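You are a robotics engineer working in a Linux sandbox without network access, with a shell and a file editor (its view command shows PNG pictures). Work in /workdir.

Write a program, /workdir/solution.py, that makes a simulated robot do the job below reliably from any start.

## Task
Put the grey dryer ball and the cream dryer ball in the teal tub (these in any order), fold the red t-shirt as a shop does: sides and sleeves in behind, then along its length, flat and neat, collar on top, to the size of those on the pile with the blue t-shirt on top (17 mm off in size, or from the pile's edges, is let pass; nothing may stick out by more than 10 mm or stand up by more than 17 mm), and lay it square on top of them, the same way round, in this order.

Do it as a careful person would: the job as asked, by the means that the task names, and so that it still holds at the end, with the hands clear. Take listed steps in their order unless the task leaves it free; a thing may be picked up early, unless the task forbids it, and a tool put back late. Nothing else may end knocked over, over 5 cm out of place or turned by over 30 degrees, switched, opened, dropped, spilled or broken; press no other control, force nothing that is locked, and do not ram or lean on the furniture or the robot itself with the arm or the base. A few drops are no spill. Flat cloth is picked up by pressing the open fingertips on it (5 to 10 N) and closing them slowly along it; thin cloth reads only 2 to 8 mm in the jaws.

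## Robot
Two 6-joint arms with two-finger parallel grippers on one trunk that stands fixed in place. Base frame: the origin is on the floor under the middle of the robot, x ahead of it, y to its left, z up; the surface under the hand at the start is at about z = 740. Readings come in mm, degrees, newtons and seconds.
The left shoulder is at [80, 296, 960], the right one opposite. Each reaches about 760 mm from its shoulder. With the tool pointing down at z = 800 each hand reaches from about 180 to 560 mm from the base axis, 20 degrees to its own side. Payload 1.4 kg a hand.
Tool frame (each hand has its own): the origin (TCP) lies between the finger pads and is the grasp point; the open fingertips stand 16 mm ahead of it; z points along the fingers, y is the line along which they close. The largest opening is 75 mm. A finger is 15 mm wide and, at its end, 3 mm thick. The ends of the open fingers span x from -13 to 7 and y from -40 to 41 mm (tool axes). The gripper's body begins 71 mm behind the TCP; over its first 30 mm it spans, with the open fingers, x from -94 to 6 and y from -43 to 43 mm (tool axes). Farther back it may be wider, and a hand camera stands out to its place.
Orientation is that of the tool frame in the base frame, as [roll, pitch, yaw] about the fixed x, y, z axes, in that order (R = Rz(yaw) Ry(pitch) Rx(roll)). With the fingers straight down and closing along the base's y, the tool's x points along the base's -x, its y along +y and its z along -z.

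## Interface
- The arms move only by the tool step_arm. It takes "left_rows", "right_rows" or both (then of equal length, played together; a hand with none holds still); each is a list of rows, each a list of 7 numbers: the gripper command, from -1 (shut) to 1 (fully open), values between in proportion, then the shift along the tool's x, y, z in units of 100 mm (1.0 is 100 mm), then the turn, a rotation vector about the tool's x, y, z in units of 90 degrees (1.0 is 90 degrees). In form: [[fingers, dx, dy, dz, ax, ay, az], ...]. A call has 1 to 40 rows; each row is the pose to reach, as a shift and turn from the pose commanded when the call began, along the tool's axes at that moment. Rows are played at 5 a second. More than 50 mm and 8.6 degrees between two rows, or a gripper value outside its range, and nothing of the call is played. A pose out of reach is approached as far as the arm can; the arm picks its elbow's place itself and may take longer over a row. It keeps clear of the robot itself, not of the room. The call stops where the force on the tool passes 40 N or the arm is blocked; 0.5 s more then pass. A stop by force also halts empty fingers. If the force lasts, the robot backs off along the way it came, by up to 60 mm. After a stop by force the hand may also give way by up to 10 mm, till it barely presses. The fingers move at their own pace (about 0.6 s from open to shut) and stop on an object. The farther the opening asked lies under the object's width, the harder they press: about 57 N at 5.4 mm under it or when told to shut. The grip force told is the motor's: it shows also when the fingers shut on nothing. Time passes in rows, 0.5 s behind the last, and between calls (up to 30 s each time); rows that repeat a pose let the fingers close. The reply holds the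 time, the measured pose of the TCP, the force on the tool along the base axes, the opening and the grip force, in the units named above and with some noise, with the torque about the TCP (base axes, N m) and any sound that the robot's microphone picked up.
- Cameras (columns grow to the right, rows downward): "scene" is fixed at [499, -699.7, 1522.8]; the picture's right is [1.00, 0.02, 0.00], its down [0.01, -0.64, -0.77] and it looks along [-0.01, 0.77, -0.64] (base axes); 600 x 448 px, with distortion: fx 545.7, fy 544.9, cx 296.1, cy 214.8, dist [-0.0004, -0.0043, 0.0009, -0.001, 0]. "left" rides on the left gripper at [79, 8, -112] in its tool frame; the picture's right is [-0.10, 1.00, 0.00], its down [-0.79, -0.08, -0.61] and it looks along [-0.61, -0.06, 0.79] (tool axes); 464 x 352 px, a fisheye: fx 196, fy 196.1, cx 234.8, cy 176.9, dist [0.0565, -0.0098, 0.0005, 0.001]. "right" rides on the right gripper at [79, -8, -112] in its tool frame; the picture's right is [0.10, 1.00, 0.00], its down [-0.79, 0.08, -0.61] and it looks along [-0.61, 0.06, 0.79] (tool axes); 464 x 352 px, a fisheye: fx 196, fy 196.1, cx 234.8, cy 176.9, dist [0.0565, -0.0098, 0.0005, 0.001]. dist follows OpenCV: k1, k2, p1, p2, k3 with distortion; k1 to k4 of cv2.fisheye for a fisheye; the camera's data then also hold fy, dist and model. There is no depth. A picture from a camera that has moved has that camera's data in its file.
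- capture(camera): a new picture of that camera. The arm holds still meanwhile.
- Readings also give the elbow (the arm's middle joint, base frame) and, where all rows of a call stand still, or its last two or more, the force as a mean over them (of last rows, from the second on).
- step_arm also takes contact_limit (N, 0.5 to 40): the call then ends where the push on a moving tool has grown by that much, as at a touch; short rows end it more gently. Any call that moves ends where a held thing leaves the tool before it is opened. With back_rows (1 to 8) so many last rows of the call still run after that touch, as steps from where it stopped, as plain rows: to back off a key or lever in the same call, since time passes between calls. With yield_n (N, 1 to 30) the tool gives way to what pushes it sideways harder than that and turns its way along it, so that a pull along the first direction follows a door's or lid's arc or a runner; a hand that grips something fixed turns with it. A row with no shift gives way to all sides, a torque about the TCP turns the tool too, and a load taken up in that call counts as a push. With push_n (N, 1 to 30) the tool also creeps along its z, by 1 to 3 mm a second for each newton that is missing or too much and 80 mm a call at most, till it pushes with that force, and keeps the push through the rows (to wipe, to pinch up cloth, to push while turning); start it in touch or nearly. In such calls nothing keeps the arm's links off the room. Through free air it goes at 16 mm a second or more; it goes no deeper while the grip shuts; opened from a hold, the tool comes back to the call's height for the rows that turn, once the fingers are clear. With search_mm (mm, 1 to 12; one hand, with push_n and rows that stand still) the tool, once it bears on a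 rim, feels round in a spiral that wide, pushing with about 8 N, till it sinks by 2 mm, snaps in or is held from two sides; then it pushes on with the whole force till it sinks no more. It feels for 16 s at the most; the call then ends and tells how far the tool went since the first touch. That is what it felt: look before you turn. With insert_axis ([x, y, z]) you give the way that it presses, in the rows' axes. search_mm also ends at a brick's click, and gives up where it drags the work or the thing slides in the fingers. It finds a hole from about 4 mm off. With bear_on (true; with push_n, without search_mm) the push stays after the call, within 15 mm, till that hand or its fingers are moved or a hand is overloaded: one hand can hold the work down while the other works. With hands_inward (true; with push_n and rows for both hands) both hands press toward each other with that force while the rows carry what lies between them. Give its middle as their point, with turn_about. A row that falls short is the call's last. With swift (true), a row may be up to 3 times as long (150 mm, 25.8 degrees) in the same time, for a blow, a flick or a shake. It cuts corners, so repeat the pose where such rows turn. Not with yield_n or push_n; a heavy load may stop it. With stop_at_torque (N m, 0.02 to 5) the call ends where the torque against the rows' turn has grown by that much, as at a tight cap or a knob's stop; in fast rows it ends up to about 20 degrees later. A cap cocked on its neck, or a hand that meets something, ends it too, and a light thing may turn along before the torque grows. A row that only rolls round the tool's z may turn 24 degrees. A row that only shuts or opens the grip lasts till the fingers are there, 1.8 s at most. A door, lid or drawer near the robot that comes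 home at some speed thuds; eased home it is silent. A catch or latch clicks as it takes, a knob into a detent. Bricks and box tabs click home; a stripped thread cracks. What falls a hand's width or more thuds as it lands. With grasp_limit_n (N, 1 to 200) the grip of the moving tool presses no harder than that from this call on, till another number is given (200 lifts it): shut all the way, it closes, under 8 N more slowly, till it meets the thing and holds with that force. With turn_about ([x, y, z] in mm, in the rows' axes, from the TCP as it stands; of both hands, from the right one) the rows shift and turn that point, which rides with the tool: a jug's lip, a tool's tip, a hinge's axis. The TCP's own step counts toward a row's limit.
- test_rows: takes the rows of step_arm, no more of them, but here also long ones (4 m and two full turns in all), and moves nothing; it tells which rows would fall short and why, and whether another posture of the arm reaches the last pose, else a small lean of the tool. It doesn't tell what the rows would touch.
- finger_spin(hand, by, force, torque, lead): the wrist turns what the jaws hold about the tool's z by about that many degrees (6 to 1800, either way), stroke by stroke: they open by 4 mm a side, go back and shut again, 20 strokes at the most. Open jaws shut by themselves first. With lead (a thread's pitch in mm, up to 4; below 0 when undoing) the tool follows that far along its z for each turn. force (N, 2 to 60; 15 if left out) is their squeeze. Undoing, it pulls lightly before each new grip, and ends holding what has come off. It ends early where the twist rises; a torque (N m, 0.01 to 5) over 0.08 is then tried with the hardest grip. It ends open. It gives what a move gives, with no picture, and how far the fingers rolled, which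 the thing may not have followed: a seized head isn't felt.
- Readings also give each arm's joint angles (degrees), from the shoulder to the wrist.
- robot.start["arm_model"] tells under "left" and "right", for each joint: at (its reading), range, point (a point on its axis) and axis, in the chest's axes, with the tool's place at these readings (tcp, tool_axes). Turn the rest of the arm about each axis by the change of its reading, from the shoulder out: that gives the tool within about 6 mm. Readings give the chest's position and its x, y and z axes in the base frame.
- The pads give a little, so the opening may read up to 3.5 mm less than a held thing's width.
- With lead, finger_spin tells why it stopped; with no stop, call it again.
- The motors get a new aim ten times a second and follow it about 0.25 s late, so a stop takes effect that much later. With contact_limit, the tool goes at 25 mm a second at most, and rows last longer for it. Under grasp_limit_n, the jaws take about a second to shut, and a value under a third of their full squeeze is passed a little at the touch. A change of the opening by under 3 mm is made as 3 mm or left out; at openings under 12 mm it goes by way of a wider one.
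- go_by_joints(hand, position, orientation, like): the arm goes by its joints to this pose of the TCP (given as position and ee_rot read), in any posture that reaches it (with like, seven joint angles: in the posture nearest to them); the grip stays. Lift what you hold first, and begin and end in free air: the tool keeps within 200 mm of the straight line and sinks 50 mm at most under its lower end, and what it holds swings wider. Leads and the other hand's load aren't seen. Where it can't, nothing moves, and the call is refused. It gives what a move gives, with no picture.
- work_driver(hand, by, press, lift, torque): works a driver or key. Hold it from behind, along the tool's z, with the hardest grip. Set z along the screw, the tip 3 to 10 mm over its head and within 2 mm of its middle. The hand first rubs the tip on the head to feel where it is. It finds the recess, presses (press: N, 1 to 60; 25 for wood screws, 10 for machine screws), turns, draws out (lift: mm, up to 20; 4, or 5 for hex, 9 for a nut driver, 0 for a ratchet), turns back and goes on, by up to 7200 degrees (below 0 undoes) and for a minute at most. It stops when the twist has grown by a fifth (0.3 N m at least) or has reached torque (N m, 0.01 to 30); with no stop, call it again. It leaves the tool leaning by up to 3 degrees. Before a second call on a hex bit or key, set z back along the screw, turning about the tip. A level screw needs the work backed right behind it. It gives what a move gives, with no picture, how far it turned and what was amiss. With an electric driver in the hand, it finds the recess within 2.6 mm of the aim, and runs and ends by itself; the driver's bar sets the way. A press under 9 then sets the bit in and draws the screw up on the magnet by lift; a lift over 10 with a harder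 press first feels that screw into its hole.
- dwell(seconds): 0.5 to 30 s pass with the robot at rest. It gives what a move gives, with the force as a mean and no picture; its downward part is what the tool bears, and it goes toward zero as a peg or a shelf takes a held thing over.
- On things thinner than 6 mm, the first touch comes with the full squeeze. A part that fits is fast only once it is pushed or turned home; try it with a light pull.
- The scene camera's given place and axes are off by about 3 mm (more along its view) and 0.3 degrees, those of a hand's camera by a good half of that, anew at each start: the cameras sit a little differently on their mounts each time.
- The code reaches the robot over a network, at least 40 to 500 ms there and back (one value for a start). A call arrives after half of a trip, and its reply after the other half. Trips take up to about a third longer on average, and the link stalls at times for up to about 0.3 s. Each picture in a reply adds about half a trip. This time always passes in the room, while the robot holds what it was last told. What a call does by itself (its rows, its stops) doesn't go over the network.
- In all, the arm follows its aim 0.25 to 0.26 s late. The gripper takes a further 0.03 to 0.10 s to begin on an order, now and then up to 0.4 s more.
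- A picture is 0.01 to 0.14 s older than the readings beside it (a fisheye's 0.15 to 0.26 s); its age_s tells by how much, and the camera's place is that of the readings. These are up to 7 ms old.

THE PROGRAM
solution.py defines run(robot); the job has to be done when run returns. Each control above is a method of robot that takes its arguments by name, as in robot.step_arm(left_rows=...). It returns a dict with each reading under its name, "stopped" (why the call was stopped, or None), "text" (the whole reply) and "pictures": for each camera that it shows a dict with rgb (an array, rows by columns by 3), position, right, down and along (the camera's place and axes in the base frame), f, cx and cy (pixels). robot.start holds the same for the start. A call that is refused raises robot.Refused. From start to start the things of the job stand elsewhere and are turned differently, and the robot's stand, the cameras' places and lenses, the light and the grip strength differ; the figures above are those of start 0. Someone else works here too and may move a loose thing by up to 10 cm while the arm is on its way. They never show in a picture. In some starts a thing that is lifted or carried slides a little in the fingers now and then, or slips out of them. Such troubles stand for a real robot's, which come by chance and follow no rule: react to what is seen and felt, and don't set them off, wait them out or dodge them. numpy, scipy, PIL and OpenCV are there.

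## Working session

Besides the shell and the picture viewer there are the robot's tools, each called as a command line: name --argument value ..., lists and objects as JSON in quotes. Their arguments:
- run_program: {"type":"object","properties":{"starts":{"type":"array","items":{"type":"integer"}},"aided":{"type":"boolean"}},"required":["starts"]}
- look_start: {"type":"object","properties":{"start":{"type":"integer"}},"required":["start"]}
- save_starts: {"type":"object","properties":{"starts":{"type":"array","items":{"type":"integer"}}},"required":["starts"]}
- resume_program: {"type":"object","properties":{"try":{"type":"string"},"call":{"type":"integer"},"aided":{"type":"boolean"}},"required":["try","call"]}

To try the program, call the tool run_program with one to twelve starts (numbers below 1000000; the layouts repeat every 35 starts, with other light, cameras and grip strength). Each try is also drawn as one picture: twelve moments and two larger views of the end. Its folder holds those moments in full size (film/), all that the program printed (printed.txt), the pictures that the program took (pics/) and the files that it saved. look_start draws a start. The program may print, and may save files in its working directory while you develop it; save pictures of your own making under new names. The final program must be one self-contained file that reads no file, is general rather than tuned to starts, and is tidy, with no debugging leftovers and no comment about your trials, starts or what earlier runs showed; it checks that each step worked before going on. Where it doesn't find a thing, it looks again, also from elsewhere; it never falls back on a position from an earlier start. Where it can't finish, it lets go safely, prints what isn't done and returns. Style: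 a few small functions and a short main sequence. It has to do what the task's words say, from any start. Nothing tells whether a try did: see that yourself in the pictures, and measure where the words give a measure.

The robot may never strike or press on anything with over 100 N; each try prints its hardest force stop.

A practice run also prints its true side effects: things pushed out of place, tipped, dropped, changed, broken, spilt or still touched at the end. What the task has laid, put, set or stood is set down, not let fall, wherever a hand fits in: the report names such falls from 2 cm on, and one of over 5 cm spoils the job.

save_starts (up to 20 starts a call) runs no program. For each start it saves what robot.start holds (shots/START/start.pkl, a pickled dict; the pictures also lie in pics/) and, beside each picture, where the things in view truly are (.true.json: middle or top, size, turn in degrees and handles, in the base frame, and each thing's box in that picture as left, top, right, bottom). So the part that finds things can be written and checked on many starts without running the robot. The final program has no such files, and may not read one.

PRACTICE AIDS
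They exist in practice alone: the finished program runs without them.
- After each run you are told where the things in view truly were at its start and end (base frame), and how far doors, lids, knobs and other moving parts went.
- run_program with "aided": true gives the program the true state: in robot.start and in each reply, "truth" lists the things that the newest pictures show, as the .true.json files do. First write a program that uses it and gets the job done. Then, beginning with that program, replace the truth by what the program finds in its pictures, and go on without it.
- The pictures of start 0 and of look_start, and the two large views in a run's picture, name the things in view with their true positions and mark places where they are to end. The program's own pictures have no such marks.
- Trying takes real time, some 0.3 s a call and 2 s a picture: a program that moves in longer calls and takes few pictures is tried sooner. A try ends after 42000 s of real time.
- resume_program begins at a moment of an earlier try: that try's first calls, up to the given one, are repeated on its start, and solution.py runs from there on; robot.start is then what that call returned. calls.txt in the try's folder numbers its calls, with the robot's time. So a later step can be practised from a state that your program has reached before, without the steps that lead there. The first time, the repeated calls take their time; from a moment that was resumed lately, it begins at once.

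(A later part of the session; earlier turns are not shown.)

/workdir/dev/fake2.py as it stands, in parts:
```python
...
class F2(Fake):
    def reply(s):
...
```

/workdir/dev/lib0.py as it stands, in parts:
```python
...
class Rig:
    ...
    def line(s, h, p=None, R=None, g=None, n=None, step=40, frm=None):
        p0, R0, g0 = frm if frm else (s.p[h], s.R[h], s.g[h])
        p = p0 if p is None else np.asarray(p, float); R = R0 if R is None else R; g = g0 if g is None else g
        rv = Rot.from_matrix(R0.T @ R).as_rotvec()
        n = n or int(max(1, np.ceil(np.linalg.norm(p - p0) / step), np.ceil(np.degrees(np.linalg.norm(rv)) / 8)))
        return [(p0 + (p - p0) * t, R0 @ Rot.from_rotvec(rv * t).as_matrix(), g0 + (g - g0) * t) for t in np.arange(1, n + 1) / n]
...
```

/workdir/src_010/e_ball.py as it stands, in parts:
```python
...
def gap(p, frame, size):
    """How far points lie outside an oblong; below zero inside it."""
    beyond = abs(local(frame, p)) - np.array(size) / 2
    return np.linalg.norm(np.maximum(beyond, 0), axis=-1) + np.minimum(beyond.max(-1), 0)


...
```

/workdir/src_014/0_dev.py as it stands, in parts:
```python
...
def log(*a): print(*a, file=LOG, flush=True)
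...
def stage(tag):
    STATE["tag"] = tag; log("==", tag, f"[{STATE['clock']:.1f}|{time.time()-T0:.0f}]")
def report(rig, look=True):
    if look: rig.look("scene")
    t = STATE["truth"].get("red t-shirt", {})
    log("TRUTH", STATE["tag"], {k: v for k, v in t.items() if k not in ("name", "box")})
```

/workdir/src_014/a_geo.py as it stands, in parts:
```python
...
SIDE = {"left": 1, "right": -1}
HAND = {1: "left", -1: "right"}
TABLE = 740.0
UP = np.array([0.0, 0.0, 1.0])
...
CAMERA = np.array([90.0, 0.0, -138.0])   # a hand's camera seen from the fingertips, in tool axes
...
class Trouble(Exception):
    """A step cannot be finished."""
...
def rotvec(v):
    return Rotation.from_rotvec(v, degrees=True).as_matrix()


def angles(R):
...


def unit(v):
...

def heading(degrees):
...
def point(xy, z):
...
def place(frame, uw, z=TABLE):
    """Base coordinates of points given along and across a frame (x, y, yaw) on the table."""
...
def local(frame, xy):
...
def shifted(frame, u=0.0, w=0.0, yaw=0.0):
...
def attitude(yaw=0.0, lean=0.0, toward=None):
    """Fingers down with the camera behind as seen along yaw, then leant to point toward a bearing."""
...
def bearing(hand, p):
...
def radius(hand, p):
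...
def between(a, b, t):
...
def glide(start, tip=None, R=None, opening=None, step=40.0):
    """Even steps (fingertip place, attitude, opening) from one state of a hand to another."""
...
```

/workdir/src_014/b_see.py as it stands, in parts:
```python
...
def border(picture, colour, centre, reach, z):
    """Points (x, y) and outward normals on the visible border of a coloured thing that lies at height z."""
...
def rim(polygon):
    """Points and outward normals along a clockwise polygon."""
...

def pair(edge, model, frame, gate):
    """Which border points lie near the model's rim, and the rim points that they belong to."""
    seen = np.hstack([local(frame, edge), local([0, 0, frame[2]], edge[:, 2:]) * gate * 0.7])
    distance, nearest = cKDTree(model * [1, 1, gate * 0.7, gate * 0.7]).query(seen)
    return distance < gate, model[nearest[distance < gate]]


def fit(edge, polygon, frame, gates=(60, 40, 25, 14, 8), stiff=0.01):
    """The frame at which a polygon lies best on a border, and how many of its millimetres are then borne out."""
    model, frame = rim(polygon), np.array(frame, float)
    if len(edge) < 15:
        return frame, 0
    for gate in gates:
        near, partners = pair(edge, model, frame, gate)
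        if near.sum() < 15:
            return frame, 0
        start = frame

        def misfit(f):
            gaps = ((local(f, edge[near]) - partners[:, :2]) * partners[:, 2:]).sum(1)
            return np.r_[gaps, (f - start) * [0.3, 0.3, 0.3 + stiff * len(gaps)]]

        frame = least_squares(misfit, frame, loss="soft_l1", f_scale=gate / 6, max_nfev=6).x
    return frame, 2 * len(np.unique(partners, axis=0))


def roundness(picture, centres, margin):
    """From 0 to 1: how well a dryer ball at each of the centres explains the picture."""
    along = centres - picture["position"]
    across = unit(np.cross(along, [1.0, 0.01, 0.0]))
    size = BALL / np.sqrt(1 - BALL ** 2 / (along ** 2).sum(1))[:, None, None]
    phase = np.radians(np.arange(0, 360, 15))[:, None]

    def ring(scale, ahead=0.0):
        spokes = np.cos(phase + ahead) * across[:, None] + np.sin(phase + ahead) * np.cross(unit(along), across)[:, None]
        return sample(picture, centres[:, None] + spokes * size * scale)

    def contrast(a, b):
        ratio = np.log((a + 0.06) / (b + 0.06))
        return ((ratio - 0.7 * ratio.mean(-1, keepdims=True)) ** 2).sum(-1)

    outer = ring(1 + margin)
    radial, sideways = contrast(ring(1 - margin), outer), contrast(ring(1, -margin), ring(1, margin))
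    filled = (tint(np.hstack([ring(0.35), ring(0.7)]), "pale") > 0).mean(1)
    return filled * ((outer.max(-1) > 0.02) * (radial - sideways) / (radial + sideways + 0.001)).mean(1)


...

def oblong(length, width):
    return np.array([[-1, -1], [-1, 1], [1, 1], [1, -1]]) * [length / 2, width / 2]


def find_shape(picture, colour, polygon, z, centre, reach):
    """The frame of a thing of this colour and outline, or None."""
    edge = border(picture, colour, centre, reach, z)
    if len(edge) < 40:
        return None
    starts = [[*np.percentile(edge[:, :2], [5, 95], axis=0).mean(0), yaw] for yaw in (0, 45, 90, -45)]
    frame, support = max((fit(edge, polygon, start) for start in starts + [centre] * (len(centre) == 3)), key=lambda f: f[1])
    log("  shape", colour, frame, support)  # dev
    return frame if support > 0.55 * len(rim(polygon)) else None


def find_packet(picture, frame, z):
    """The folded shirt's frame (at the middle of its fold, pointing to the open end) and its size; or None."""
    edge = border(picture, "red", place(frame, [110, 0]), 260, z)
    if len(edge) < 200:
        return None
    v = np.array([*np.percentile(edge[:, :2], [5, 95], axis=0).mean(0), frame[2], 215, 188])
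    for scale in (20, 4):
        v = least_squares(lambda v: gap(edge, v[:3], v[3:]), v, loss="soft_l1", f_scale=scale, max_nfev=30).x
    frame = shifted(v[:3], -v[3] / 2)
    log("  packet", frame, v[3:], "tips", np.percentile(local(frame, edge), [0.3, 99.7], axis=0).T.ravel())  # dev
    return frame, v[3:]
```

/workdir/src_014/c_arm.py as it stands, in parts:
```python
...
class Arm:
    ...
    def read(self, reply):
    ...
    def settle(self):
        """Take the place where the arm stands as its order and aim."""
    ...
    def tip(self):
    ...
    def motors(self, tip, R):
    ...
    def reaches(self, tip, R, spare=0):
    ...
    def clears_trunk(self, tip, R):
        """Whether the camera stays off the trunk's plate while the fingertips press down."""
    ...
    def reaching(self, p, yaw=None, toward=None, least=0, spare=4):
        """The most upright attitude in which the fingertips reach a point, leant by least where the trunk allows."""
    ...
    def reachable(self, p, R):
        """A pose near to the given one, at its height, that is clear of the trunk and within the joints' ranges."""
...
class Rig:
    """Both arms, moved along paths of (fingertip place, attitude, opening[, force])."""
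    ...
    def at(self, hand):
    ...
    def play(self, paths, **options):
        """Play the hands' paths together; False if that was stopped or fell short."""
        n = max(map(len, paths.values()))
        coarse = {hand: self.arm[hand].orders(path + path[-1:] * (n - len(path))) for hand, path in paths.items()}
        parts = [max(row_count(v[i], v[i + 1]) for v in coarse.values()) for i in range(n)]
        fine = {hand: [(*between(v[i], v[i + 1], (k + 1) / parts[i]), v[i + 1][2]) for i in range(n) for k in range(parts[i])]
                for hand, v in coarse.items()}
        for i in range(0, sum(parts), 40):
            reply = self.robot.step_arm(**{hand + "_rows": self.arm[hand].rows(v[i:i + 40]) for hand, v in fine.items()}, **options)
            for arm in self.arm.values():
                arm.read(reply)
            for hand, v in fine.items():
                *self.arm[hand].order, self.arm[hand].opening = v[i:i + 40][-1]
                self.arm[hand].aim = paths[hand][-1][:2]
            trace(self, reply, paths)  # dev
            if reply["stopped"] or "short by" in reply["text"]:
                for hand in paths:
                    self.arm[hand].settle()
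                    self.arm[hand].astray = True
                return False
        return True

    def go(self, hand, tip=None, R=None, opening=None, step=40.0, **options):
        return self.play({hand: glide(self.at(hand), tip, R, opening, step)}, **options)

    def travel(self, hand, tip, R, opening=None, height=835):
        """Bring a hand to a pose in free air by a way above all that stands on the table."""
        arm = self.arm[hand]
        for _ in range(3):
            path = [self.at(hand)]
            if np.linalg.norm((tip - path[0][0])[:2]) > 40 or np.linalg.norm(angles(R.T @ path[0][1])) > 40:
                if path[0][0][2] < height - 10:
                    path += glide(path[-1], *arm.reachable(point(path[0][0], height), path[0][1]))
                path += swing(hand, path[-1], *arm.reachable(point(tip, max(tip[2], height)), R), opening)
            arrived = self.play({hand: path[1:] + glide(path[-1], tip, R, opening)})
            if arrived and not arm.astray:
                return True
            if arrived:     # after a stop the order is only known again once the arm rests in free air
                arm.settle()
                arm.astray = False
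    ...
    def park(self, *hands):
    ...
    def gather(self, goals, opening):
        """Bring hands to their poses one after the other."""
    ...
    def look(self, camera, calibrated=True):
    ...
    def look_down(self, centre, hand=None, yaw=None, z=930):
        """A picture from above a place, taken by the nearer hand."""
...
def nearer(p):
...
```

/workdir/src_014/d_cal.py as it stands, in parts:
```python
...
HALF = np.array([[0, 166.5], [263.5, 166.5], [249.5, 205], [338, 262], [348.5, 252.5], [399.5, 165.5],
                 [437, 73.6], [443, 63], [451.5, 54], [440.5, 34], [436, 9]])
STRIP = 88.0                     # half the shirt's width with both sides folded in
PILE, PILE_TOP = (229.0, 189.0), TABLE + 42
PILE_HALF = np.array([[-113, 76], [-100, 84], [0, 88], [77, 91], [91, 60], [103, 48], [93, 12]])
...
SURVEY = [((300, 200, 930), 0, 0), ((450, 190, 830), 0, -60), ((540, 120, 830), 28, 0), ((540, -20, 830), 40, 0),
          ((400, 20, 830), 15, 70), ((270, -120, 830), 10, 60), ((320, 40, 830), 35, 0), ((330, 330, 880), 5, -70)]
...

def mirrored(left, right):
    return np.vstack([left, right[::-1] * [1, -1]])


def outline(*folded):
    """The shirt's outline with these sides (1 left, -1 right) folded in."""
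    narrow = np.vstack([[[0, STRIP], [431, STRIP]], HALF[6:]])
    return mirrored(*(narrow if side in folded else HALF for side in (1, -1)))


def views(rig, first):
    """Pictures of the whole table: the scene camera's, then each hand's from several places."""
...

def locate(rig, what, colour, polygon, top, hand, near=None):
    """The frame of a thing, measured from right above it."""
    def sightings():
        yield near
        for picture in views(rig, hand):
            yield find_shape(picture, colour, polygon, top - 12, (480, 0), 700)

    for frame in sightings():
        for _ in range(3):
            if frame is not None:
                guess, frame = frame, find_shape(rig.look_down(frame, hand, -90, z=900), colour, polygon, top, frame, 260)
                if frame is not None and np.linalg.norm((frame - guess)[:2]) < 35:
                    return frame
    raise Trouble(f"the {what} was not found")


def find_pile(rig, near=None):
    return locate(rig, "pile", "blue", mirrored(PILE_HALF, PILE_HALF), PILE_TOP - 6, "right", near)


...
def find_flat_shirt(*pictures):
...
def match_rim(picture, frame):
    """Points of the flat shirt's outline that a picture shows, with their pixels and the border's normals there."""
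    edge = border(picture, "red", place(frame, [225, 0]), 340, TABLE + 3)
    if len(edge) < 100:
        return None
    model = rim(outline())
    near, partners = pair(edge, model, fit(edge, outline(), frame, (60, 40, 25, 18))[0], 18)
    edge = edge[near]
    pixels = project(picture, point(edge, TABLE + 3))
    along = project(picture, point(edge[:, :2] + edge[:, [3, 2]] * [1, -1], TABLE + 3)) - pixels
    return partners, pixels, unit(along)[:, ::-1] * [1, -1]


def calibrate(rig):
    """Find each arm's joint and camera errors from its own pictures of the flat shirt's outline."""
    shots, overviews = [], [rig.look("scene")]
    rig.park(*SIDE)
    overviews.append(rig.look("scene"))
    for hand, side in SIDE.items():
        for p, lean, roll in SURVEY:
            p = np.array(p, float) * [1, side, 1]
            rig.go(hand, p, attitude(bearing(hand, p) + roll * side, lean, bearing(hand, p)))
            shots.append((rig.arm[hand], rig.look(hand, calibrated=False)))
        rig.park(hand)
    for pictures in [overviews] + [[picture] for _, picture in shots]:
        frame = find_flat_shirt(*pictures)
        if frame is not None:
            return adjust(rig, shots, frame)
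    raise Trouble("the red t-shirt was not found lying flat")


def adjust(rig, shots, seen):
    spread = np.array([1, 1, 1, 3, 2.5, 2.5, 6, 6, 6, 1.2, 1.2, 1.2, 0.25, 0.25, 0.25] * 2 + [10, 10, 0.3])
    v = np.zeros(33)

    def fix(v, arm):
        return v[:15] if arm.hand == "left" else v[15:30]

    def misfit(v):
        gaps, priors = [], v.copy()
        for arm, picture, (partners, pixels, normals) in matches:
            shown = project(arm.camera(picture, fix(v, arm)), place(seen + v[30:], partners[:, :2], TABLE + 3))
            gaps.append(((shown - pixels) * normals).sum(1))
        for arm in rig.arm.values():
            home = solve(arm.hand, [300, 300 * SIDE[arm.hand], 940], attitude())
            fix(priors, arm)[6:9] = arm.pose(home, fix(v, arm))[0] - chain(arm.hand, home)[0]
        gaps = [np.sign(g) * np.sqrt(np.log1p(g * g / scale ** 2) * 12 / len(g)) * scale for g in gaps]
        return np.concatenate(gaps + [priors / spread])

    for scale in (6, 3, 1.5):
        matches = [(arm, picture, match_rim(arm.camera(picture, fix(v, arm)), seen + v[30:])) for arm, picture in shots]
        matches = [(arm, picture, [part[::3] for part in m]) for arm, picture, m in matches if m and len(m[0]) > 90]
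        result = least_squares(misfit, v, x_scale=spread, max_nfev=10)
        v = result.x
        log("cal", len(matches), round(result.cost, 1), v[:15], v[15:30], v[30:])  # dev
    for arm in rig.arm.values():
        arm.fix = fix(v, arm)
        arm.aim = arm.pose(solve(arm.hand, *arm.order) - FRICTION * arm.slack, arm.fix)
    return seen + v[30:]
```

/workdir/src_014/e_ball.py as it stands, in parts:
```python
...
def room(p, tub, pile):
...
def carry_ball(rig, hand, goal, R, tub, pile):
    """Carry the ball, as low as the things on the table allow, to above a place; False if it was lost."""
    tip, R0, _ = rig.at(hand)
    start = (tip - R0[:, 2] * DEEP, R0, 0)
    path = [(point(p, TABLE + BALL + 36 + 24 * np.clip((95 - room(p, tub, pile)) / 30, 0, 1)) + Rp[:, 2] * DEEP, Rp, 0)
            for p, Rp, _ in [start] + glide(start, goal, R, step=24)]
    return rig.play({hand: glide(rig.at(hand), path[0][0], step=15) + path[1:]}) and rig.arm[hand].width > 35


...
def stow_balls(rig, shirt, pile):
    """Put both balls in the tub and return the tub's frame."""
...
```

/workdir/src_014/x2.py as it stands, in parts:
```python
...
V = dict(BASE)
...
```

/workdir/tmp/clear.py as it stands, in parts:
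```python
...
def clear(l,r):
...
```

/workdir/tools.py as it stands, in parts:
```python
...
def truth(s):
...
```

```bash
cd /workdir; python - <<'EOF'
import re
def sub(f, a, b, n=1):
    s = open(f).read(); assert s.count(a) >= 1, (f, a); 
    if n == 1: assert s.count(a) == 1, (f, a, s.count(a))
    open(f, 'w').write(s.replace(a, b))
f='src/b_see.py'
sub(f, '''def pair(edge, model, frame, gate):
    """Which border points lie near the model's rim, and the rim points that they belong to."""
    seen = np.hstack([local(frame, edge), local([0, 0, frame[2]], edge[:, 2:]) * gate * 0.7])
    distance, nearest = cKDTree(model * [1, 1, gate * 0.7, gate * 0.7]).query(seen)
''', '''def oblong(length, width):
    return rim(np.array([[-1, -1], [-1, 1], [1, 1], [1, -1]]) * [length / 2, width / 2])


def mirrored(left, right):
    return rim(np.vstack([left, right[::-1] * [1, -1]]))


def local_border(frame, edge):
    return np.hstack([local(frame, edge), local([0, 0, frame[2]], edge[:, 2:])])


def pair(edge, model, frame, gate):
    """Which border points lie near a model's rim, and the rim points that they belong to."""
    weights = [1, 1, gate * 0.7, gate * 0.7]
    distance, nearest = cKDTree(model * weights).query(local_border(frame, edge) * weights)
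''')
sub(f, '''def fit(edge, polygon, frame, gates=(60, 40, 25, 14, 8), stiff=0.01):
    """The frame at which a polygon lies best on a border, and how many of its millimetres are then borne out."""
    model, frame = rim(polygon), np.array(frame, float)
''', '''def fit(edge, model, frame, gates=(60, 40, 25, 14, 8), stiff=0.01):
    """The frame at which a model's rim lies best on a border, and how many of its millimetres are then borne out."""
    frame = np.array(frame, float)
''')
sub(f, '''def roundness(''', '''def best_fit(edge, model, near):
    """Like fit, but also begun from the middle of the border, turned in several ways."""
    if len(edge) < 40:
        return near, 0
    middle, offset = np.percentile(edge[:, :2], [5, 95], axis=0).mean(0), (model.min(0) + model.max(0))[:2] / -2
    starts = [near] + [shifted([*middle, near[2] + yaw], *offset) for yaw in (0, 45, 90, -45)]
    return max((fit(edge, model, start) for start in starts), key=lambda f: f[1])


def roundness(''')
s = open(f).read()
i, j = s.rindex('def oblong('), s.index('def find_packet(')
s = s[:i] + '''def find_shape(picture, colour, model, z, near, reach):
    """The frame of a thing of this colour and rim within reach of a frame, or None."""
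    frame, support = best_fit(border(picture, colour, near, reach, z), model, near)
    log("  shape", colour, frame, support)  # dev
    return frame if support > 0.55 * len(model) else None


''' + s[j:]
s = s[:s.index('def find_packet(')] + '''def find_packet(picture, frame, z):
    """The folded shirt's frame (at the middle of its fold, pointing to the open end) and its size; or None."""
    edge = border(picture, "red", place(frame, [110, 0]), 260, z)
    if len(edge) < 200:
        return None
    v = np.array([*np.percentile(edge[:, :2], [5, 95], axis=0).mean(0), frame[2], 220, 188])
    for scale in (20, 4):
        v = least_squares(lambda v: gap(edge, v[:3], v[3:]), v, loss="soft_l1", f_scale=scale, max_nfev=30).x
    frame = shifted(v[:3], -v[3] / 2)
    log("  packet", frame, v[3:], "tips", np.percentile(local(frame, edge), [0.3, 99.7], axis=0).T.ravel())  # dev
    return frame, v[3:]
'''
open(f, 'w').write(s)

f='src/c_arm.py'
sub(f, '''            if reply["stopped"] or "short by" in reply["text"]:
                for hand in paths:
                    self.arm[hand].settle()
                    self.arm[hand].astray = True
                return False
        return True
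''', '''            if reply["stopped"] or "short by" in reply["text"]:
                for hand in paths:
                    self.arm[hand].slack *= not reply["stopped"]     # a stop makes the reading the order
                    self.arm[hand].settle()
                    self.arm[hand].astray = True
                return False
        return True

    def passed(self, paths):
        """How many steps of their paths the hands have made."""
        return 1 + int(np.argmin([sum(np.linalg.norm(path[:i + 1][-1][0] - self.arm[hand].tip()) for hand, path in paths.items())
                                  for i in range(max(map(len, paths.values())))]))

    def carry(self, paths, least):
        """Play paths, going on after a stop; False once jaws have closed to less than least."""
        for _ in range(3):
            arrived = self.play(paths)
            if min(self.arm[hand].width for hand in paths) < least:
                return False
            if arrived:
                break
            paths = {hand: path[self.passed(paths):] or path[-1:] for hand, path in paths.items()}
        return True
''')

f='src/d_cal.py'
sub(f, '''STRIP = 88.0                     # half the shirt's width with both sides folded in
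''', '''FOLDED_HALF = np.vstack([[[0, 87], [429, 93]], HALF[6:]])
''')
sub(f, '''def mirrored(left, right):
    return np.vstack([left, right[::-1] * [1, -1]])


''', '')
sub(f, '''    """The shirt's outline with these sides (1 left, -1 right) folded in."""
    narrow = np.vstack([[[0, STRIP], [431, STRIP]], HALF[6:]])
    return mirrored(*(narrow if side in folded else HALF for side in (1, -1)))
''', '''    """The shirt's rim with these sides (1 left, -1 right) folded in."""
    return mirrored(*(FOLDED_HALF if side in folded else HALF for side in (1, -1)))
''')
s = open(f).read()
i, j = s.index('def locate('), s.index('def find_pile(')
s = s[:i] + '''def sightings(rig, colour, model, z, hand, near):
    """Where a thing may be: first where it is expected, then wherever a picture of the table shows it."""
    if near is not None:
        yield near
    for picture in views(rig, hand):
        frame = find_shape(picture, colour, model, z, np.array([480, 0, 0 if near is None else near[2]]), 700)
        if frame is not None:
            yield frame


def locate(rig, what, colour, model, top, hand, near):
    """The frame of a thing, measured from right above it."""
    for frame in sightings(rig, colour, model, top - 12, hand, near):
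        for _ in range(3):
            guess, frame = frame, find_shape(rig.look_down(frame, hand, -90, z=900), colour, model, top, frame, 260)
            if frame is None:
                break
            if np.linalg.norm((frame - guess)[:2]) < 35:
                return frame
    raise Trouble(f"the {what} was not found")


''' + s[j:]
s = s.replace('''    model = rim(outline())
    near, partners = pair(edge, model, fit(edge, outline(), frame, (60, 40, 25, 18))[0], 18)''', '''    near, partners = pair(edge, outline(), fit(edge, outline(), frame, (60, 40, 25, 18))[0], 18)''')
i, j = s.index('def calibrate('), s.index('def adjust(')
s = s[:i] + '''def survey(rig):
    """Each hand's pictures of the flat shirt from many postures."""
    shots = []
    for hand, side in SIDE.items():
        for p, lean, roll in SURVEY:
            p = np.array(p, float) * [1, side, 1]
            rig.go(hand, p, attitude(bearing(hand, p) + roll * side, lean, bearing(hand, p)))
            shots.append((rig.arm[hand], rig.look(hand, calibrated=False)))
        rig.park(hand)
    return shots


def calibrate(rig):
    """Find each arm's joint and camera errors from its own pictures of the flat shirt; returns the shirt's frame."""
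    for most in (200, 400):
        overviews = [rig.look("scene")]
        rig.park(*SIDE)
        overviews.append(rig.look("scene"))
        shots = survey(rig)
        frames = (find_flat_shirt(*pictures) for pictures in [overviews] + [[picture] for _, picture in shots])
        frame = next((frame for frame in frames if frame is not None), None)
        if frame is not None:
            frame, misfit = adjust(rig, shots, frame)
            if misfit < most:
                return frame
    raise Trouble("the red t-shirt was not found lying flat")


''' + s[j:]
s = s.replace('''def adjust(rig, shots, seen):
''', '''def adjust(rig, shots, seen):
    """Set the arms' calibrations so that all pictures agree on the shirt; returns its frame and the misfit left."""
''')
s = s.replace('''    return seen + v[30:]
''', '''    return seen + v[30:], result.cost + 50 * max(0, len(shots) - 3 - len(matches))
''')
open(f, 'w').write(s)

f='src/e_ball.py'
sub(f, '''    return rig.play({hand: glide(rig.at(hand), path[0][0], step=15) + path[1:]}) and rig.arm[hand].width > 35
''', '''    return rig.carry({hand: glide(rig.at(hand), path[0][0], step=15) + path[1:]}, 35)
''')
EOF
grep -h "^cal " runs/01[34]*/log.txt | awk '{print $2}' | sort | uniq -c
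cat > src/f_fold.py <<'EOF'


# ---------------------------------------------------------------- handling cloth

def find_shirt(rig, folded, near, hand=None):
    """The frame and the border of the shirt, with these sides folded in, measured from above."""
    z = TABLE + 3 + 2 * len(folded)
    for guess in sightings(rig, "red", outline(*folded), z, "right", near):
        centre = place(guess, [225, 0])
        looker = hand or nearer(centre)
        yaw = 0 if abs(guess[2] % 180 - 90) < 45 else -SIDE[looker] * 90
        edge = border(rig.look_down(centre, looker, yaw), "red", centre, 330, z)
        frame, support = best_fit(edge, outline(*folded), guess)
        log("  cloth", frame, support)  # dev
        report(rig, False)  # dev
        if support > 450 and abs(frame[2] - near[2]) < 35:
            return frame, edge
    raise Trouble("the red t-shirt does not lie as it should")


def measure_packet(rig, near, floor=TABLE):
    """The frame and the size of the folded shirt, measured from above."""
    for guess in sightings(rig, "red", oblong(*PILE) + [PILE[0] / 2, 0, 0, 0], floor + 16, "right", near):
        centre = place(guess, [110, 0])
        picture = rig.look_down(centre, "right", -90 if radius("right", centre) > 480 or floor > TABLE else 90)
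        found = find_packet(picture, np.array([*guess[:2], near[2]]), floor + 16)
        report(rig, False)  # dev
        if found and abs(found[1] - PILE).max() < 45:
            return found
    raise Trouble("the folded shirt has not the size of those on the pile")


def slide(rig, frames, presses, force, floor=TABLE):
    """Press open fingertips on the cloth and slide it through a row of frames.

    presses: hand -> (place in the frame, yaw of the hand in the frame, its least lean)."""
    steps, paths = [frames[0]], {}
    for a, b in zip(frames, frames[1:]):
        n = int(max(np.linalg.norm((b - a)[:2]) / 26, abs(b[2] - a[2]) / 7.5)) + 1
        steps += [a + (b - a) * (i + 1) / n for i in range(n)]
    for hand, (uw, yaw, lean) in presses.items():
        places = np.array([place(frame, uw, floor + 3) for frame in steps])
        ways = np.diff(places, axis=0, prepend=places[:1])
        path = [(p, rig.arm[hand].reaching(p + (25 if lean else 60) * UP, frame[2] + yaw, least=lean), 75,
                 force * (0.35 * way / (np.linalg.norm(way) + 2) - UP)) for p, way, frame in zip(places, ways, steps)]
        (p, R, *_), (q, S, *_) = path[0], path[-1]
        before, after = (at + [0, SIDE[hand] * np.clip(60 - SIDE[hand] * at[1], 0, 70) * (len(presses) - 1), 72] for at in (p, q))
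        paths[hand] = [(before, R, 75), (p + 42 * UP, R, 75), (p + 18 * UP, R, 75), (p + 5 * UP, R, 75), (p, R, 75, -force / 2 * UP),
                       *path, path[-1], (q, S, 75, -force / 2 * UP), (q + 16 * UP, S, 75), (q + 44 * UP, S, 75), (after, S, 75)]
    rig.park(*(hand for hand in SIDE if hand not in paths))
    rig.gather({hand: path[0][:2] for hand, path in paths.items()}, 75)
    rig.play({hand: path[1:] for hand, path in paths.items()})


def slide_shirt(rig, folded, frame, goal):
    """Slide the shirt to a frame with both hands on the side that leads; returns what find_shirt then sees."""
    way = unit(local(frame, goal))
    lead = 1 if way[1] > 0 else -1
    spots = [[u + 30 * way[0], way[1] * (52 if lead in folded else 110)] for u in (70, 345)][::1 if abs(frame[2]) < 90 else -1]
    halfway = place((frame + goal) / 2, spots[1])
    far = nearer(halfway)
    slide(rig, [frame, goal], {far: (spots[1], bearing(far, halfway) - goal[2], 30),
                               HAND[-SIDE[far]]: (spots[0], 72 * SIDE[far] - goal[2], 30)}, 4.5)
    return find_shirt(rig, folded, goal, far)


def move_shirt(rig, folded, frame, goal):
    """Bring the shirt to a frame, in several goes if need be; returns where it has got to."""
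    for near_enough in (10, 32, 32):
        if np.linalg.norm((goal - frame) * [1, 1, 3]) > near_enough:
            frame = slide_shirt(rig, folded, frame, np.array(goal, float))[0]
    return frame


def pinch(rig, model, frame, grips, opening, z, force=5.0, hover=45, reach=70, tilt=0, floor=TABLE):
    """Pinch the cloth's edge. grips: hand -> (place on the edge, bearing outward, attitude).

    Returns for each hand where, in the frame, the cloth in its jaws lay."""
    def middle(hand, frame):
        return place(frame, grips[hand][0], floor + 1) + heading(grips[hand][1]) * (6 - opening / 2)

    def tilted(hand, most):
        """The grip's attitude with the outer finger lowered, as far as the reach allows."""
        choices = [rotvec(heading(grips[hand][1] + 90) * k) @ grips[hand][2] for k in range(most, -1, -1)]
        return next((R for R in choices if rig.arm[hand].motors(middle(hand, frame) + 30 * UP, R)[2] > 32), choices[-1])

    held = {}
    for attempt, thinnest in enumerate((1.5, 1.3, 0.9, 0.9)):
        Rs = {hand: tilted(hand, tilt + 3 * attempt) for hand in grips if hand not in held}
        height, push = hover - 14 * len(held), -(force + 1.5 * attempt) * UP
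        rig.gather({hand: (middle(hand, frame) + height * UP, R) for hand, R in Rs.items()}, opening)
        frames, paths, spots = {}, {}, {}
        for hand, R in Rs.items():
            edge = border(rig.look(hand), "red", place(frame, grips[hand][0]), reach, z)
            seen, support = fit(edge, model, frame, (30, 18, 10, 6), stiff=1)
            frames[hand] = seen if support > 50 and rig.arm[hand].motors(middle(hand, seen) + 30 * UP, R)[2] > 24 else frame
            log("  local", hand, middle(hand, seen) - middle(hand, frame), support, "tilt", angles(R @ grips[hand][2].T), frames[hand] is seen)  # dev
            p = middle(hand, frames[hand])
            paths[hand] = [(p + h * UP, R, opening) for h in (height / 2 + 14, 16, 5)] + [(p, R, opening, push * k) for k in (0.4, 1)]
        rig.play(paths)
        for hand, R in Rs.items():
            p, out = point(rig.arm[hand].tip(), floor + 1), heading(grips[hand][1])
            spots[hand] = local(frames[hand], p - out * opening / 2)
            paths[hand] = [(p - out * opening / 2 * t, R, opening * (1 - t), push - 2 * out) for t in (0.25, 0.5, 0.75, 1, 1)]
        rig.play(paths)
        held.update({hand: spots[hand] for hand in Rs if rig.arm[hand].width > thinnest})
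        log("  held", held)  # dev
        if len(held) == len(grips):
            return held
        rig.play({hand: [state[:3] for state in paths[hand][2::-1]] for hand in Rs if hand not in held})
    raise Trouble("the cloth could not be pinched")


# ---------------------------------------------------------------- folding the sides in

def arch(y, span):
    """The height of a flap's edge, y before its fold line, that lay span from it."""
    return 15 + 0.9 * (span - np.hypot(y, 12) + 12 * abs(y) / span)


def let_go(state, away, rise):
    """Open the jaws, draw them off the cloth's edge and lift them."""
    p, R, _ = state
    path = [(p, R, 24)] * 2 + glide((p, R, 24), p + away + 10 * UP, step=12)
    for way in rise:
        path += glide(path[-1], path[-1][0] + way, step=30)
    return path


def fold_over(rig, frame, side, model, spots):
    """Pinch a side of the shirt at these spots (hand -> place on its edge) and lay it over the fold line."""
    far, out, grips, paths = HAND[side], heading(frame[2] + 91 * side), {}, {}
    for hand, uw in spots.items():
        arm, p = rig.arm[hand], place(frame, uw)
        lean = next((lean for lean in range(-8, -24, -2) if arm.clears_trunk(p, attitude(frame[2], lean))), -24)
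        R = arm.reaching(p + 45 * UP, frame[2], spare=12) if hand == far else attitude(frame[2], lean)
        grips[hand] = uw, frame[2] + 90 * side, R
    held = pinch(rig, model, frame, grips, 30, TABLE + 3, tilt=2)
    spans = {hand: max(10, side * w - np.interp(u, [17, 335], [V["near_line"], V["far_line"]])) for hand, (u, w) in held.items()}
    longest = max(spans.values())
    n = int(longest / 8) + 2
    for hand, span in spans.items():
        start, R0 = point(rig.arm[hand].tip(), TABLE + 1), grips[hand][2]
        end = start - out * 2 * span
        if hand == far:
            R1, pace = rig.arm[far].reaching(end - out * 16 + 45 * UP, frame[2], bearing(far, end), spare=6), 1.7
            leave = -16 * out, [10 * out + 40 * UP]
        else:       # this hand leans aside and backs away to let the other pass
            R1, pace = rotvec(heading(frame[2]) * 35 * side) @ R0, 3.3
            leave = -20 * out, [50 * UP - 30 * out, [30, 0, 50] - 130 * out]
        paths[hand] = []
        for t in np.arange(1, n + 1) / n:
            y = np.clip(longest * (1 - 2 * t), -span, span)
            paths[hand].append((start + out * (y - span) + UP * arch(y, span), between((0, R0), (0, R1), min(1, pace * t))[1], 0))
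            if y == -span:
                break
        paths[hand] += let_go(paths[hand][-1], *leave)
    sabotage(paths, "side", side)  # dev
    rig.carry(paths, -1)
    rig.park(HAND[-side])


def stray_spot(edge, frame, side):
    """Where to take cloth that lies outside a folded side, the sleeve before the hem; None if there is none."""
    u, w = local(frame, edge).T
    for zone, slant in (((200, 480), 0), ((-30, 200), 0.3)):
        stray = (side * w > 112) & (u > zone[0]) & (u < zone[1])
        log("  stray", zone, stray.sum(), np.sort(side * w[(u > zone[0]) & (u < zone[1])])[-12:][:1])  # dev
        if stray.sum() > 12:
            i = np.argmax(np.where(stray, side * w - slant * u, -np.inf))
            return [max(u[i], 16), w[i]]
    return None


def fold_side(rig, frame, side, folded):
    """Fold a side in by its sleeve's tip and its hem's corner, then whatever of it still lies outside."""
    model, spots = outline(*folded), {HAND[side]: [337, side * 260], HAND[-side]: [16, side * 166.5]}
    for _ in range(4):
        fold_over(rig, frame, side, model, spots)
        frame, edge = find_shirt(rig, folded + [side], frame, HAND[side])
        spot = stray_spot(edge, frame, side)
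        if spot:
            centre = place(frame, [max(spot[0], 100), side * 100])
            edge = border(rig.look_down(centre, nearer(centre), -90 * side), "red", centre, 250, TABLE + 4)
            spot = stray_spot(edge, frame, side)
        if not spot:
            return frame
        model, spots = local_border(frame, edge), {HAND[side if spot[0] > 200 else -side]: spot}
    raise Trouble("a side of the shirt does not stay folded in")


def fold_sides(rig, frame):
    """Fold both sides in, each after sliding the shirt to where the hands reach it; returns the strip's frame."""
    frame = find_shirt(rig, [], frame)[0]
    side, x = 1 if frame[1] < 0 else -1, max(234, frame[0] - 40)
    stage("side 1")  # dev
    frame = fold_side(rig, move_shirt(rig, [], frame, [x, -side * max(52, abs(frame[1]) - 10), 0]), side, [])
    stage("side 2")  # dev
    return fold_side(rig, move_shirt(rig, [side], frame, [x, side * 52, 0]), -side, [side])


# ---------------------------------------------------------------- folding it along its length

def turn_round(rig, frame, goal, tub, pile):
    """Turn the strip half round about its middle, clear of the tub and the pile, with a hand on each end."""
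    y = max(np.arange(-150, 151, 5), key=lambda y: min(room([frame[0] + 220, y], tub, pile), 255) - abs(y - frame[1]) / 1000)
    start, end = shifted(move_shirt(rig, [1, -1], frame, [max(234, frame[0]), y, 0]), 220), shifted(goal, 220)
    stage("turn")  # dev
    way = 1 if start[1] > 0 else -1
    end[2] = 185 * way
    spots = {HAND[way]: [338, way * 32], HAND[-way]: [75, -way * 32]}
    for part in range(3):
        frames = [shifted(start + (end - start) * [t, max(0, 3 * t - 2), t], -220) for t in np.linspace(part, part + 1, 9) / 3]
        presses = {}
        for hand, uw in sorted(spots.items(), key=lambda spot: -place(frames[4], spot[1])[0]):
            p = place(frames[4], uw)
            presses[hand] = uw, (bearing(hand, p) if p[0] > 390 else -95 * SIDE[hand]) - frames[4][2], 26
        slide(rig, frames, presses, 6)
    return find_shirt(rig, [1, -1], goal, HAND[-way])


def camera_clear(tip, R, tub, pile):
    camera = tip + R @ CAMERA
    return camera[2] > TABLE + (69 if room(camera, tub, pile) < 28 else 42)


def landing_attitude(arm, p, facing, tub, pile):
    """An attitude for laying a shoulder down at p, with the jaws as nearly square to the fold as the reach allows."""
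    for slant in range(V["slant"], 19, -4):
        R = arm.reaching(p, facing - SIDE[arm.hand] * slant, least=26)
        if arm.reaches(p, R, 4) and R[2, 2] < -0.74 and camera_clear(p, R, tub, pile):
            break
    log("  slant", arm.hand, slant, np.degrees(np.arccos(-R[2, 2])).round())  # dev
    return R


def roll_over(rig, strip, edge, tub, pile):
    """Lift the strip's shoulders, which point at the robot, draw it straight and roll them over onto its hem.

    Returns the folded shirt's frame; or None, with the strip laid flat again, if a shoulder slipped."""
    hem = fit(edge[local(strip, edge)[:, 0] < 210], outline(1, -1), strip, (25, 14, 8))[0]
    facing, grips, paths = strip[2] - 180, {}, {}
    for hand, side in SIDE.items():
        corner, leans = [431, -side * 86], [attitude(facing - side * 116, lean) for lean in (38, 35, 32)]
        R = next((R for R in leans if camera_clear(place(strip, corner), R, tub, pile)), leans[-1])
        grips[hand] = corner, facing + side * 154, R
    held = pinch(rig, outline(1, -1), strip, grips, V["bite"], TABLE + 5, hover=70)
    back = max(0, min(arm.tip()[0] for arm in rig.arm.values()) - V["back_x"])
    log("  hem", hem, "strip", strip, "back", back)  # dev
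    hem = shifted(hem, back + 0.4 * V["cap"])       # lifting, too, draws the hem nearer
    sweep = heading(hem[2] - 180) * V["sweep"]
    for hand, side in SIDE.items():
        (u, w), R0 = held[hand], grips[hand][2]
        first, end = place(strip, [u + back, w - side * V["spread"]]), place(hem, [2 * V["line"] - u, w - side * V["spread"]])
        R1 = landing_attitude(rig.arm[hand], end + sweep + 40 * UP, hem[2] - 180, tub, pile)
        start = point(rig.arm[hand].tip(), TABLE + 1)
        paths[hand] = [(start + (first + V["cap"] * UP - start) * t, R0, 0) for t in (0.12, 0.3, 0.5, 0.7, 0.87, 1)]
        for t in np.arange(1, 19) / 18:
            height = min(V["cap"], V["land"] + 0.8 * np.linalg.norm(end - first) * (1 - t))
            paths[hand].append((first + (end - first) * t + height * UP, between((0, R0), (0, R1), min(1, t / 0.8))[1], 0))
    rig.look("scene")  # dev
    sabotage(paths, "length", 0)  # dev
    if rig.carry(paths, 0.6) or rig.passed(paths) > 21:
        steps = ((0.4, 0, 23), (0.8, 0, 46), (1, 6, 46), (1, 25, 46), (0, 60, 46))
        rig.play({hand: [(path[-1][0] + sweep * k + up * UP, path[-1][1], opening) for k, up, opening in steps] for hand, path in paths.items()})
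        return shifted(hem, V["line"] - 12, 0, -180)
    for hand, path in {hand: path[:rig.passed(paths)] for hand, path in paths.items()}.items():
        paths[hand] = path[:4:-1] + glide(path[:6][-1], point(path[:6][-1][0], TABLE + 15), step=20)
        paths[hand] += let_go(paths[hand][-1], 0 * UP, [60 * UP])
    rig.carry(paths, -1)
    return None


def fold_length(rig, strip, edge_x, tub, pile):
    """Turn the strip so that its collar points at the robot and fold it; returns the folded shirt's frame and size."""
    goal = np.array([max(668, edge_x + 412), np.clip(0, pile[1] + 300, tub[1] - 275), 180])
    strip, edge = turn_round(rig, strip, goal, tub, pile)
    for _ in range(3):
        for _ in range(2):
            if not -12 < strip[0] - goal[0] < 32 or abs(strip[1] - goal[1]) > 40 or abs(strip[2] - 180) > 10:
                strip, edge = slide_shirt(rig, [1, -1], strip, goal)
        stage("length")  # dev
        packet = roll_over(rig, strip, edge, tub, pile)
        if packet is not None:
            return measure_packet(rig, packet)
        strip, edge = slide_shirt(rig, [1, -1], find_shirt(rig, [1, -1], shifted(strip, 70))[0], goal)
    raise Trouble("the shirt's shoulders keep slipping")


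# ---------------------------------------------------------------- laying it on the pile

def offset(packet, goal):
    """How far the folded shirt's middle is from its goal, along and across, and by how much it is turned."""
    return np.array([*local(shifted(goal, 110), shifted(packet, 110)), (packet[2] - goal[2] + 180) % 360 - 180])


def bring_behind(rig, packet, size, pile):
    """Slide the folded shirt to just behind the pile; returns its frame and size there."""
    goal = shifted(pile, PILE[0] / 2 + 32)
    for _ in range(3):
        if (abs(offset(packet, goal)) > [14, 8, 4]).any():
            start, end = shifted(packet, 110), shifted(goal, 110)
            start[2] = end[2] + offset(packet, goal)[2]
            beside = min(local(end, start)[1], 225)
            slide(rig, [start] + [shifted(end, 0, beside)] * bool(beside > 60) + [end], {"right": ([0, 0], 0, 0)}, 6)
            packet, size = measure_packet(rig, goal)
            log("  OFF", offset(packet, goal))  # dev
    return packet, size


def draw_onto(rig, packet, size, pile, goal):
    """Take the middle of the fold and draw the shirt over the pile's far edge to its goal; False if it slipped."""
    hand, opening, floor = "right", 36, PILE_TOP if gap(packet, pile, PILE) < 0 else TABLE
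    R = rig.arm[hand].reaching(place(packet, [opening - 7, 0], floor + 45), packet[2] - 90, packet[2], least=6)
    u, w = pinch(rig, oblong(*size) + [size[0] / 2, 0, 0, 0], packet, {hand: ([0, 0], packet[2] + 180, R)},
                 opening, floor + 14, 5.5, reach=130, floor=floor)[hand]
    u0, u1 = local(goal, rig.arm[hand].tip())[0], max(u - 3, 197 - goal[0])
    lean = np.clip(0.7 * (place(goal, [u1, 0])[0] - 240), -32, 0)
    path = [rig.at(hand)]
    for u, z, tilt in ((u0 - 10, 28, 12), (u0 - 40, 53, 6), (min(u0 - 40, u1 + 90), 53, lean / 3), (u1 + 14, 43, lean), (u1, 22, lean)):
        path += glide(path[-1], place(goal, [max(u, u1), w], PILE_TOP + z), attitude(goal[2] - 90 + V["twist"], tilt, goal[2]), step=28)
    pull = heading(goal[2] + 180)
    held = rig.carry({hand: [(p, R, 0, pull * np.clip((u0 - local(goal, p)[0]) / 200, 0, 1)) for p, R, _ in path[1:]]}, 0.6)
    p, R, _ = rig.at(hand)
    rig.play({hand: [(p - R[:, 2] * out + up * UP, R, 28) for out, up in ((0, 3), (0, 6), (20, 8), (45, 25))]})
    return held


def lay_on_pile(rig, packet, size, pile):
    """Get the folded shirt onto the pile and slide it square."""
    pile = find_pile(rig, pile)
    packet, size = bring_behind(rig, packet, size, pile)
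    goal = shifted(pile, max(-3 - size[0] / 2, 168 - pile[0]))
    log("  PILE", pile, "goal", goal)  # dev
    for _ in range(3):
        stage("draw")  # dev
        held = draw_onto(rig, packet, size, pile, goal)
        packet, size = measure_packet(rig, goal if held else shifted(goal, local(goal, rig.at("right")[0])[0] - 28), PILE_TOP)
        log("  OFF", offset(packet, goal))  # dev
        if offset(packet, goal)[0] < 40:
            break
    stage("square")  # dev
    for near_enough in V["near_enough"]:
        if (abs(offset(packet, goal)) > near_enough).any():
            start, end = shifted(packet, V["press_u"]), shifted(goal, V["press_u"])
            slide(rig, [start, end], {"right": ([0, 0], V["press_yaw"], 0)}, V["press"], PILE_TOP + 3)
            packet, size = measure_packet(rig, goal, PILE_TOP)
            log("  OFF", offset(packet, goal))  # dev
    if (abs(offset(packet, goal)) > [17, 17, 8]).any() or abs(size - PILE).max() > 20:
        raise Trouble("the folded shirt does not match the pile's edges")
EOF
cat > src/g_run.py <<'EOF'


# ---------------------------------------------------------------- the job

def withdraw(rig):
    """Set down and let go whatever a hand still holds, and move both hands clear."""
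    for hand, arm in rig.arm.items():
        if arm.opening < 10:
            rig.go(hand, point(arm.aim[0], TABLE + 8), step=10, contact_limit=8)
            p, R, _ = rig.at(hand)
            rig.play({hand: [(p, R, 60)] * 3 + [(p + 40 * UP, R, 60)]}, grasp_limit_n=200)
    rig.park(*sorted(SIDE, key=lambda hand: rig.at(hand)[0][0]))


def run(robot):
    rig = Rig(robot)
    to_do = ["the dryer balls in the tub", "the shirt's sides folded in", "the shirt folded along its length", "the shirt square on the pile"]
    try:
        shirt = calibrate(rig)
        pile = find_pile(rig)
        choose(shirt, pile, rig)  # dev
        tub = stow_balls(rig, shirt, pile)
        to_do.pop(0)
        stage("flat")  # dev
        strip = fold_sides(rig, shirt)
        to_do.pop(0)
        stage("centre")  # dev
        packet, size = fold_length(rig, strip, shirt[0], tub, pile)
        to_do.pop(0)
        stage("behind")  # dev
        lay_on_pile(rig, packet, size, pile)
        stage("end")  # dev
        rig.travel("right", *rig.arm["right"].reachable(place(pile, [70, 240], 790), attitude(-45, 45)), 75); rig.look("right")  # dev
    except (Trouble, robot.Refused) as trouble:
        print(f"Stopped because {trouble}. Not done: {'; '.join(to_do)}.")
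        log("TROUBLE", trouble)  # dev
    withdraw(rig)
    report(rig)  # dev
EOF
python - <<'EOF'
import sys; sys.path.insert(0,'/workdir')
import tools, numpy as np
out={}
for k in range(35):
    T=tools.truth(k); oc=np.array(T['red t-shirt']['own_corners']); b=T.get('folded blue t-shirt',dict(centre=[335,-480]))
    out[k]=[int(v) for v in [*oc[:2,:2].mean(0),*b['centre'][:2]]]
print(out)
A=np.array(list(out.values())); D=np.linalg.norm(A[:,None]-A[None],axis=2)+np.eye(35)*999
print({k:(int(D[k].argmin()),int(D[k].min())) for k in range(35) if D[k].min()<25})
EOF
```

```text
      9 15
     63 16
{0: [274, 79, 383, -317], 1: [175, 29, 288, -333], 2: [174, -20, 286, -370], 3: [274, 29, 385, -367], 4: [175, 29, 279, -367], 5: [174, 79, 287, -266], 6: [224, 29, 336, -343], 7: [224, 79, 334, -280], 8: [174, 29, 279, -341], 9: [224, 29, 338, -333], 10: [224, -20, 335, -366], 11: [174, -70, 280, -444], 12: [274, 29, 381, -299], 13: [174, -70, 293, -447], 14: [274, -120, 391, -489], 15: [274, -70, 390, -438], 16: [174, -20, 289, -389], 17: [224, -70, 336, -433], 18: [274, 29, 396, -331], 19: [174, 79, 288, -283], 20: [174, -20, 284, -393], 21: [224, -70, 335, -480], 22: [224, -70, 328, -426], 23: [174, -20, 283, -366], 24: [174, -20, 297, -371], 25: [224, 29, 338, -333], 26: [225, -20, 336, -424], 27: [224, -70, 333, -407], 28: [224, -20, 338, -383], 29: [174, -120, 287, -531], 30: [224, -70, 335, -468], 31: [274, -70, 388, -433], 32: [274, 29, 388, -341], 33: [274, -20, 384, -412], 34: [224, 79, 340, -261]}
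{1: (8, 12), 2: (23, 5), 5: (19, 17), 6: (9, 10), 7: (34, 19), 8: (1, 12), 9: (25, 0), 10: (28, 17), 11: (13, 13), 13: (11, 13), 15: (31, 5), 16: (20, 6), 17: (22, 10), 18: (32, 12), 19: (5, 17), 20: (16, 6), 21: (30, 12), 22: (17, 10), 23: (2, 5), 24: (2, 11), 25: (9, 0), 27: (22, 19), 28: (10, 17), 30: (21, 12), 31: (15, 5), 32: (18, 12), 34: (7, 19)}
```

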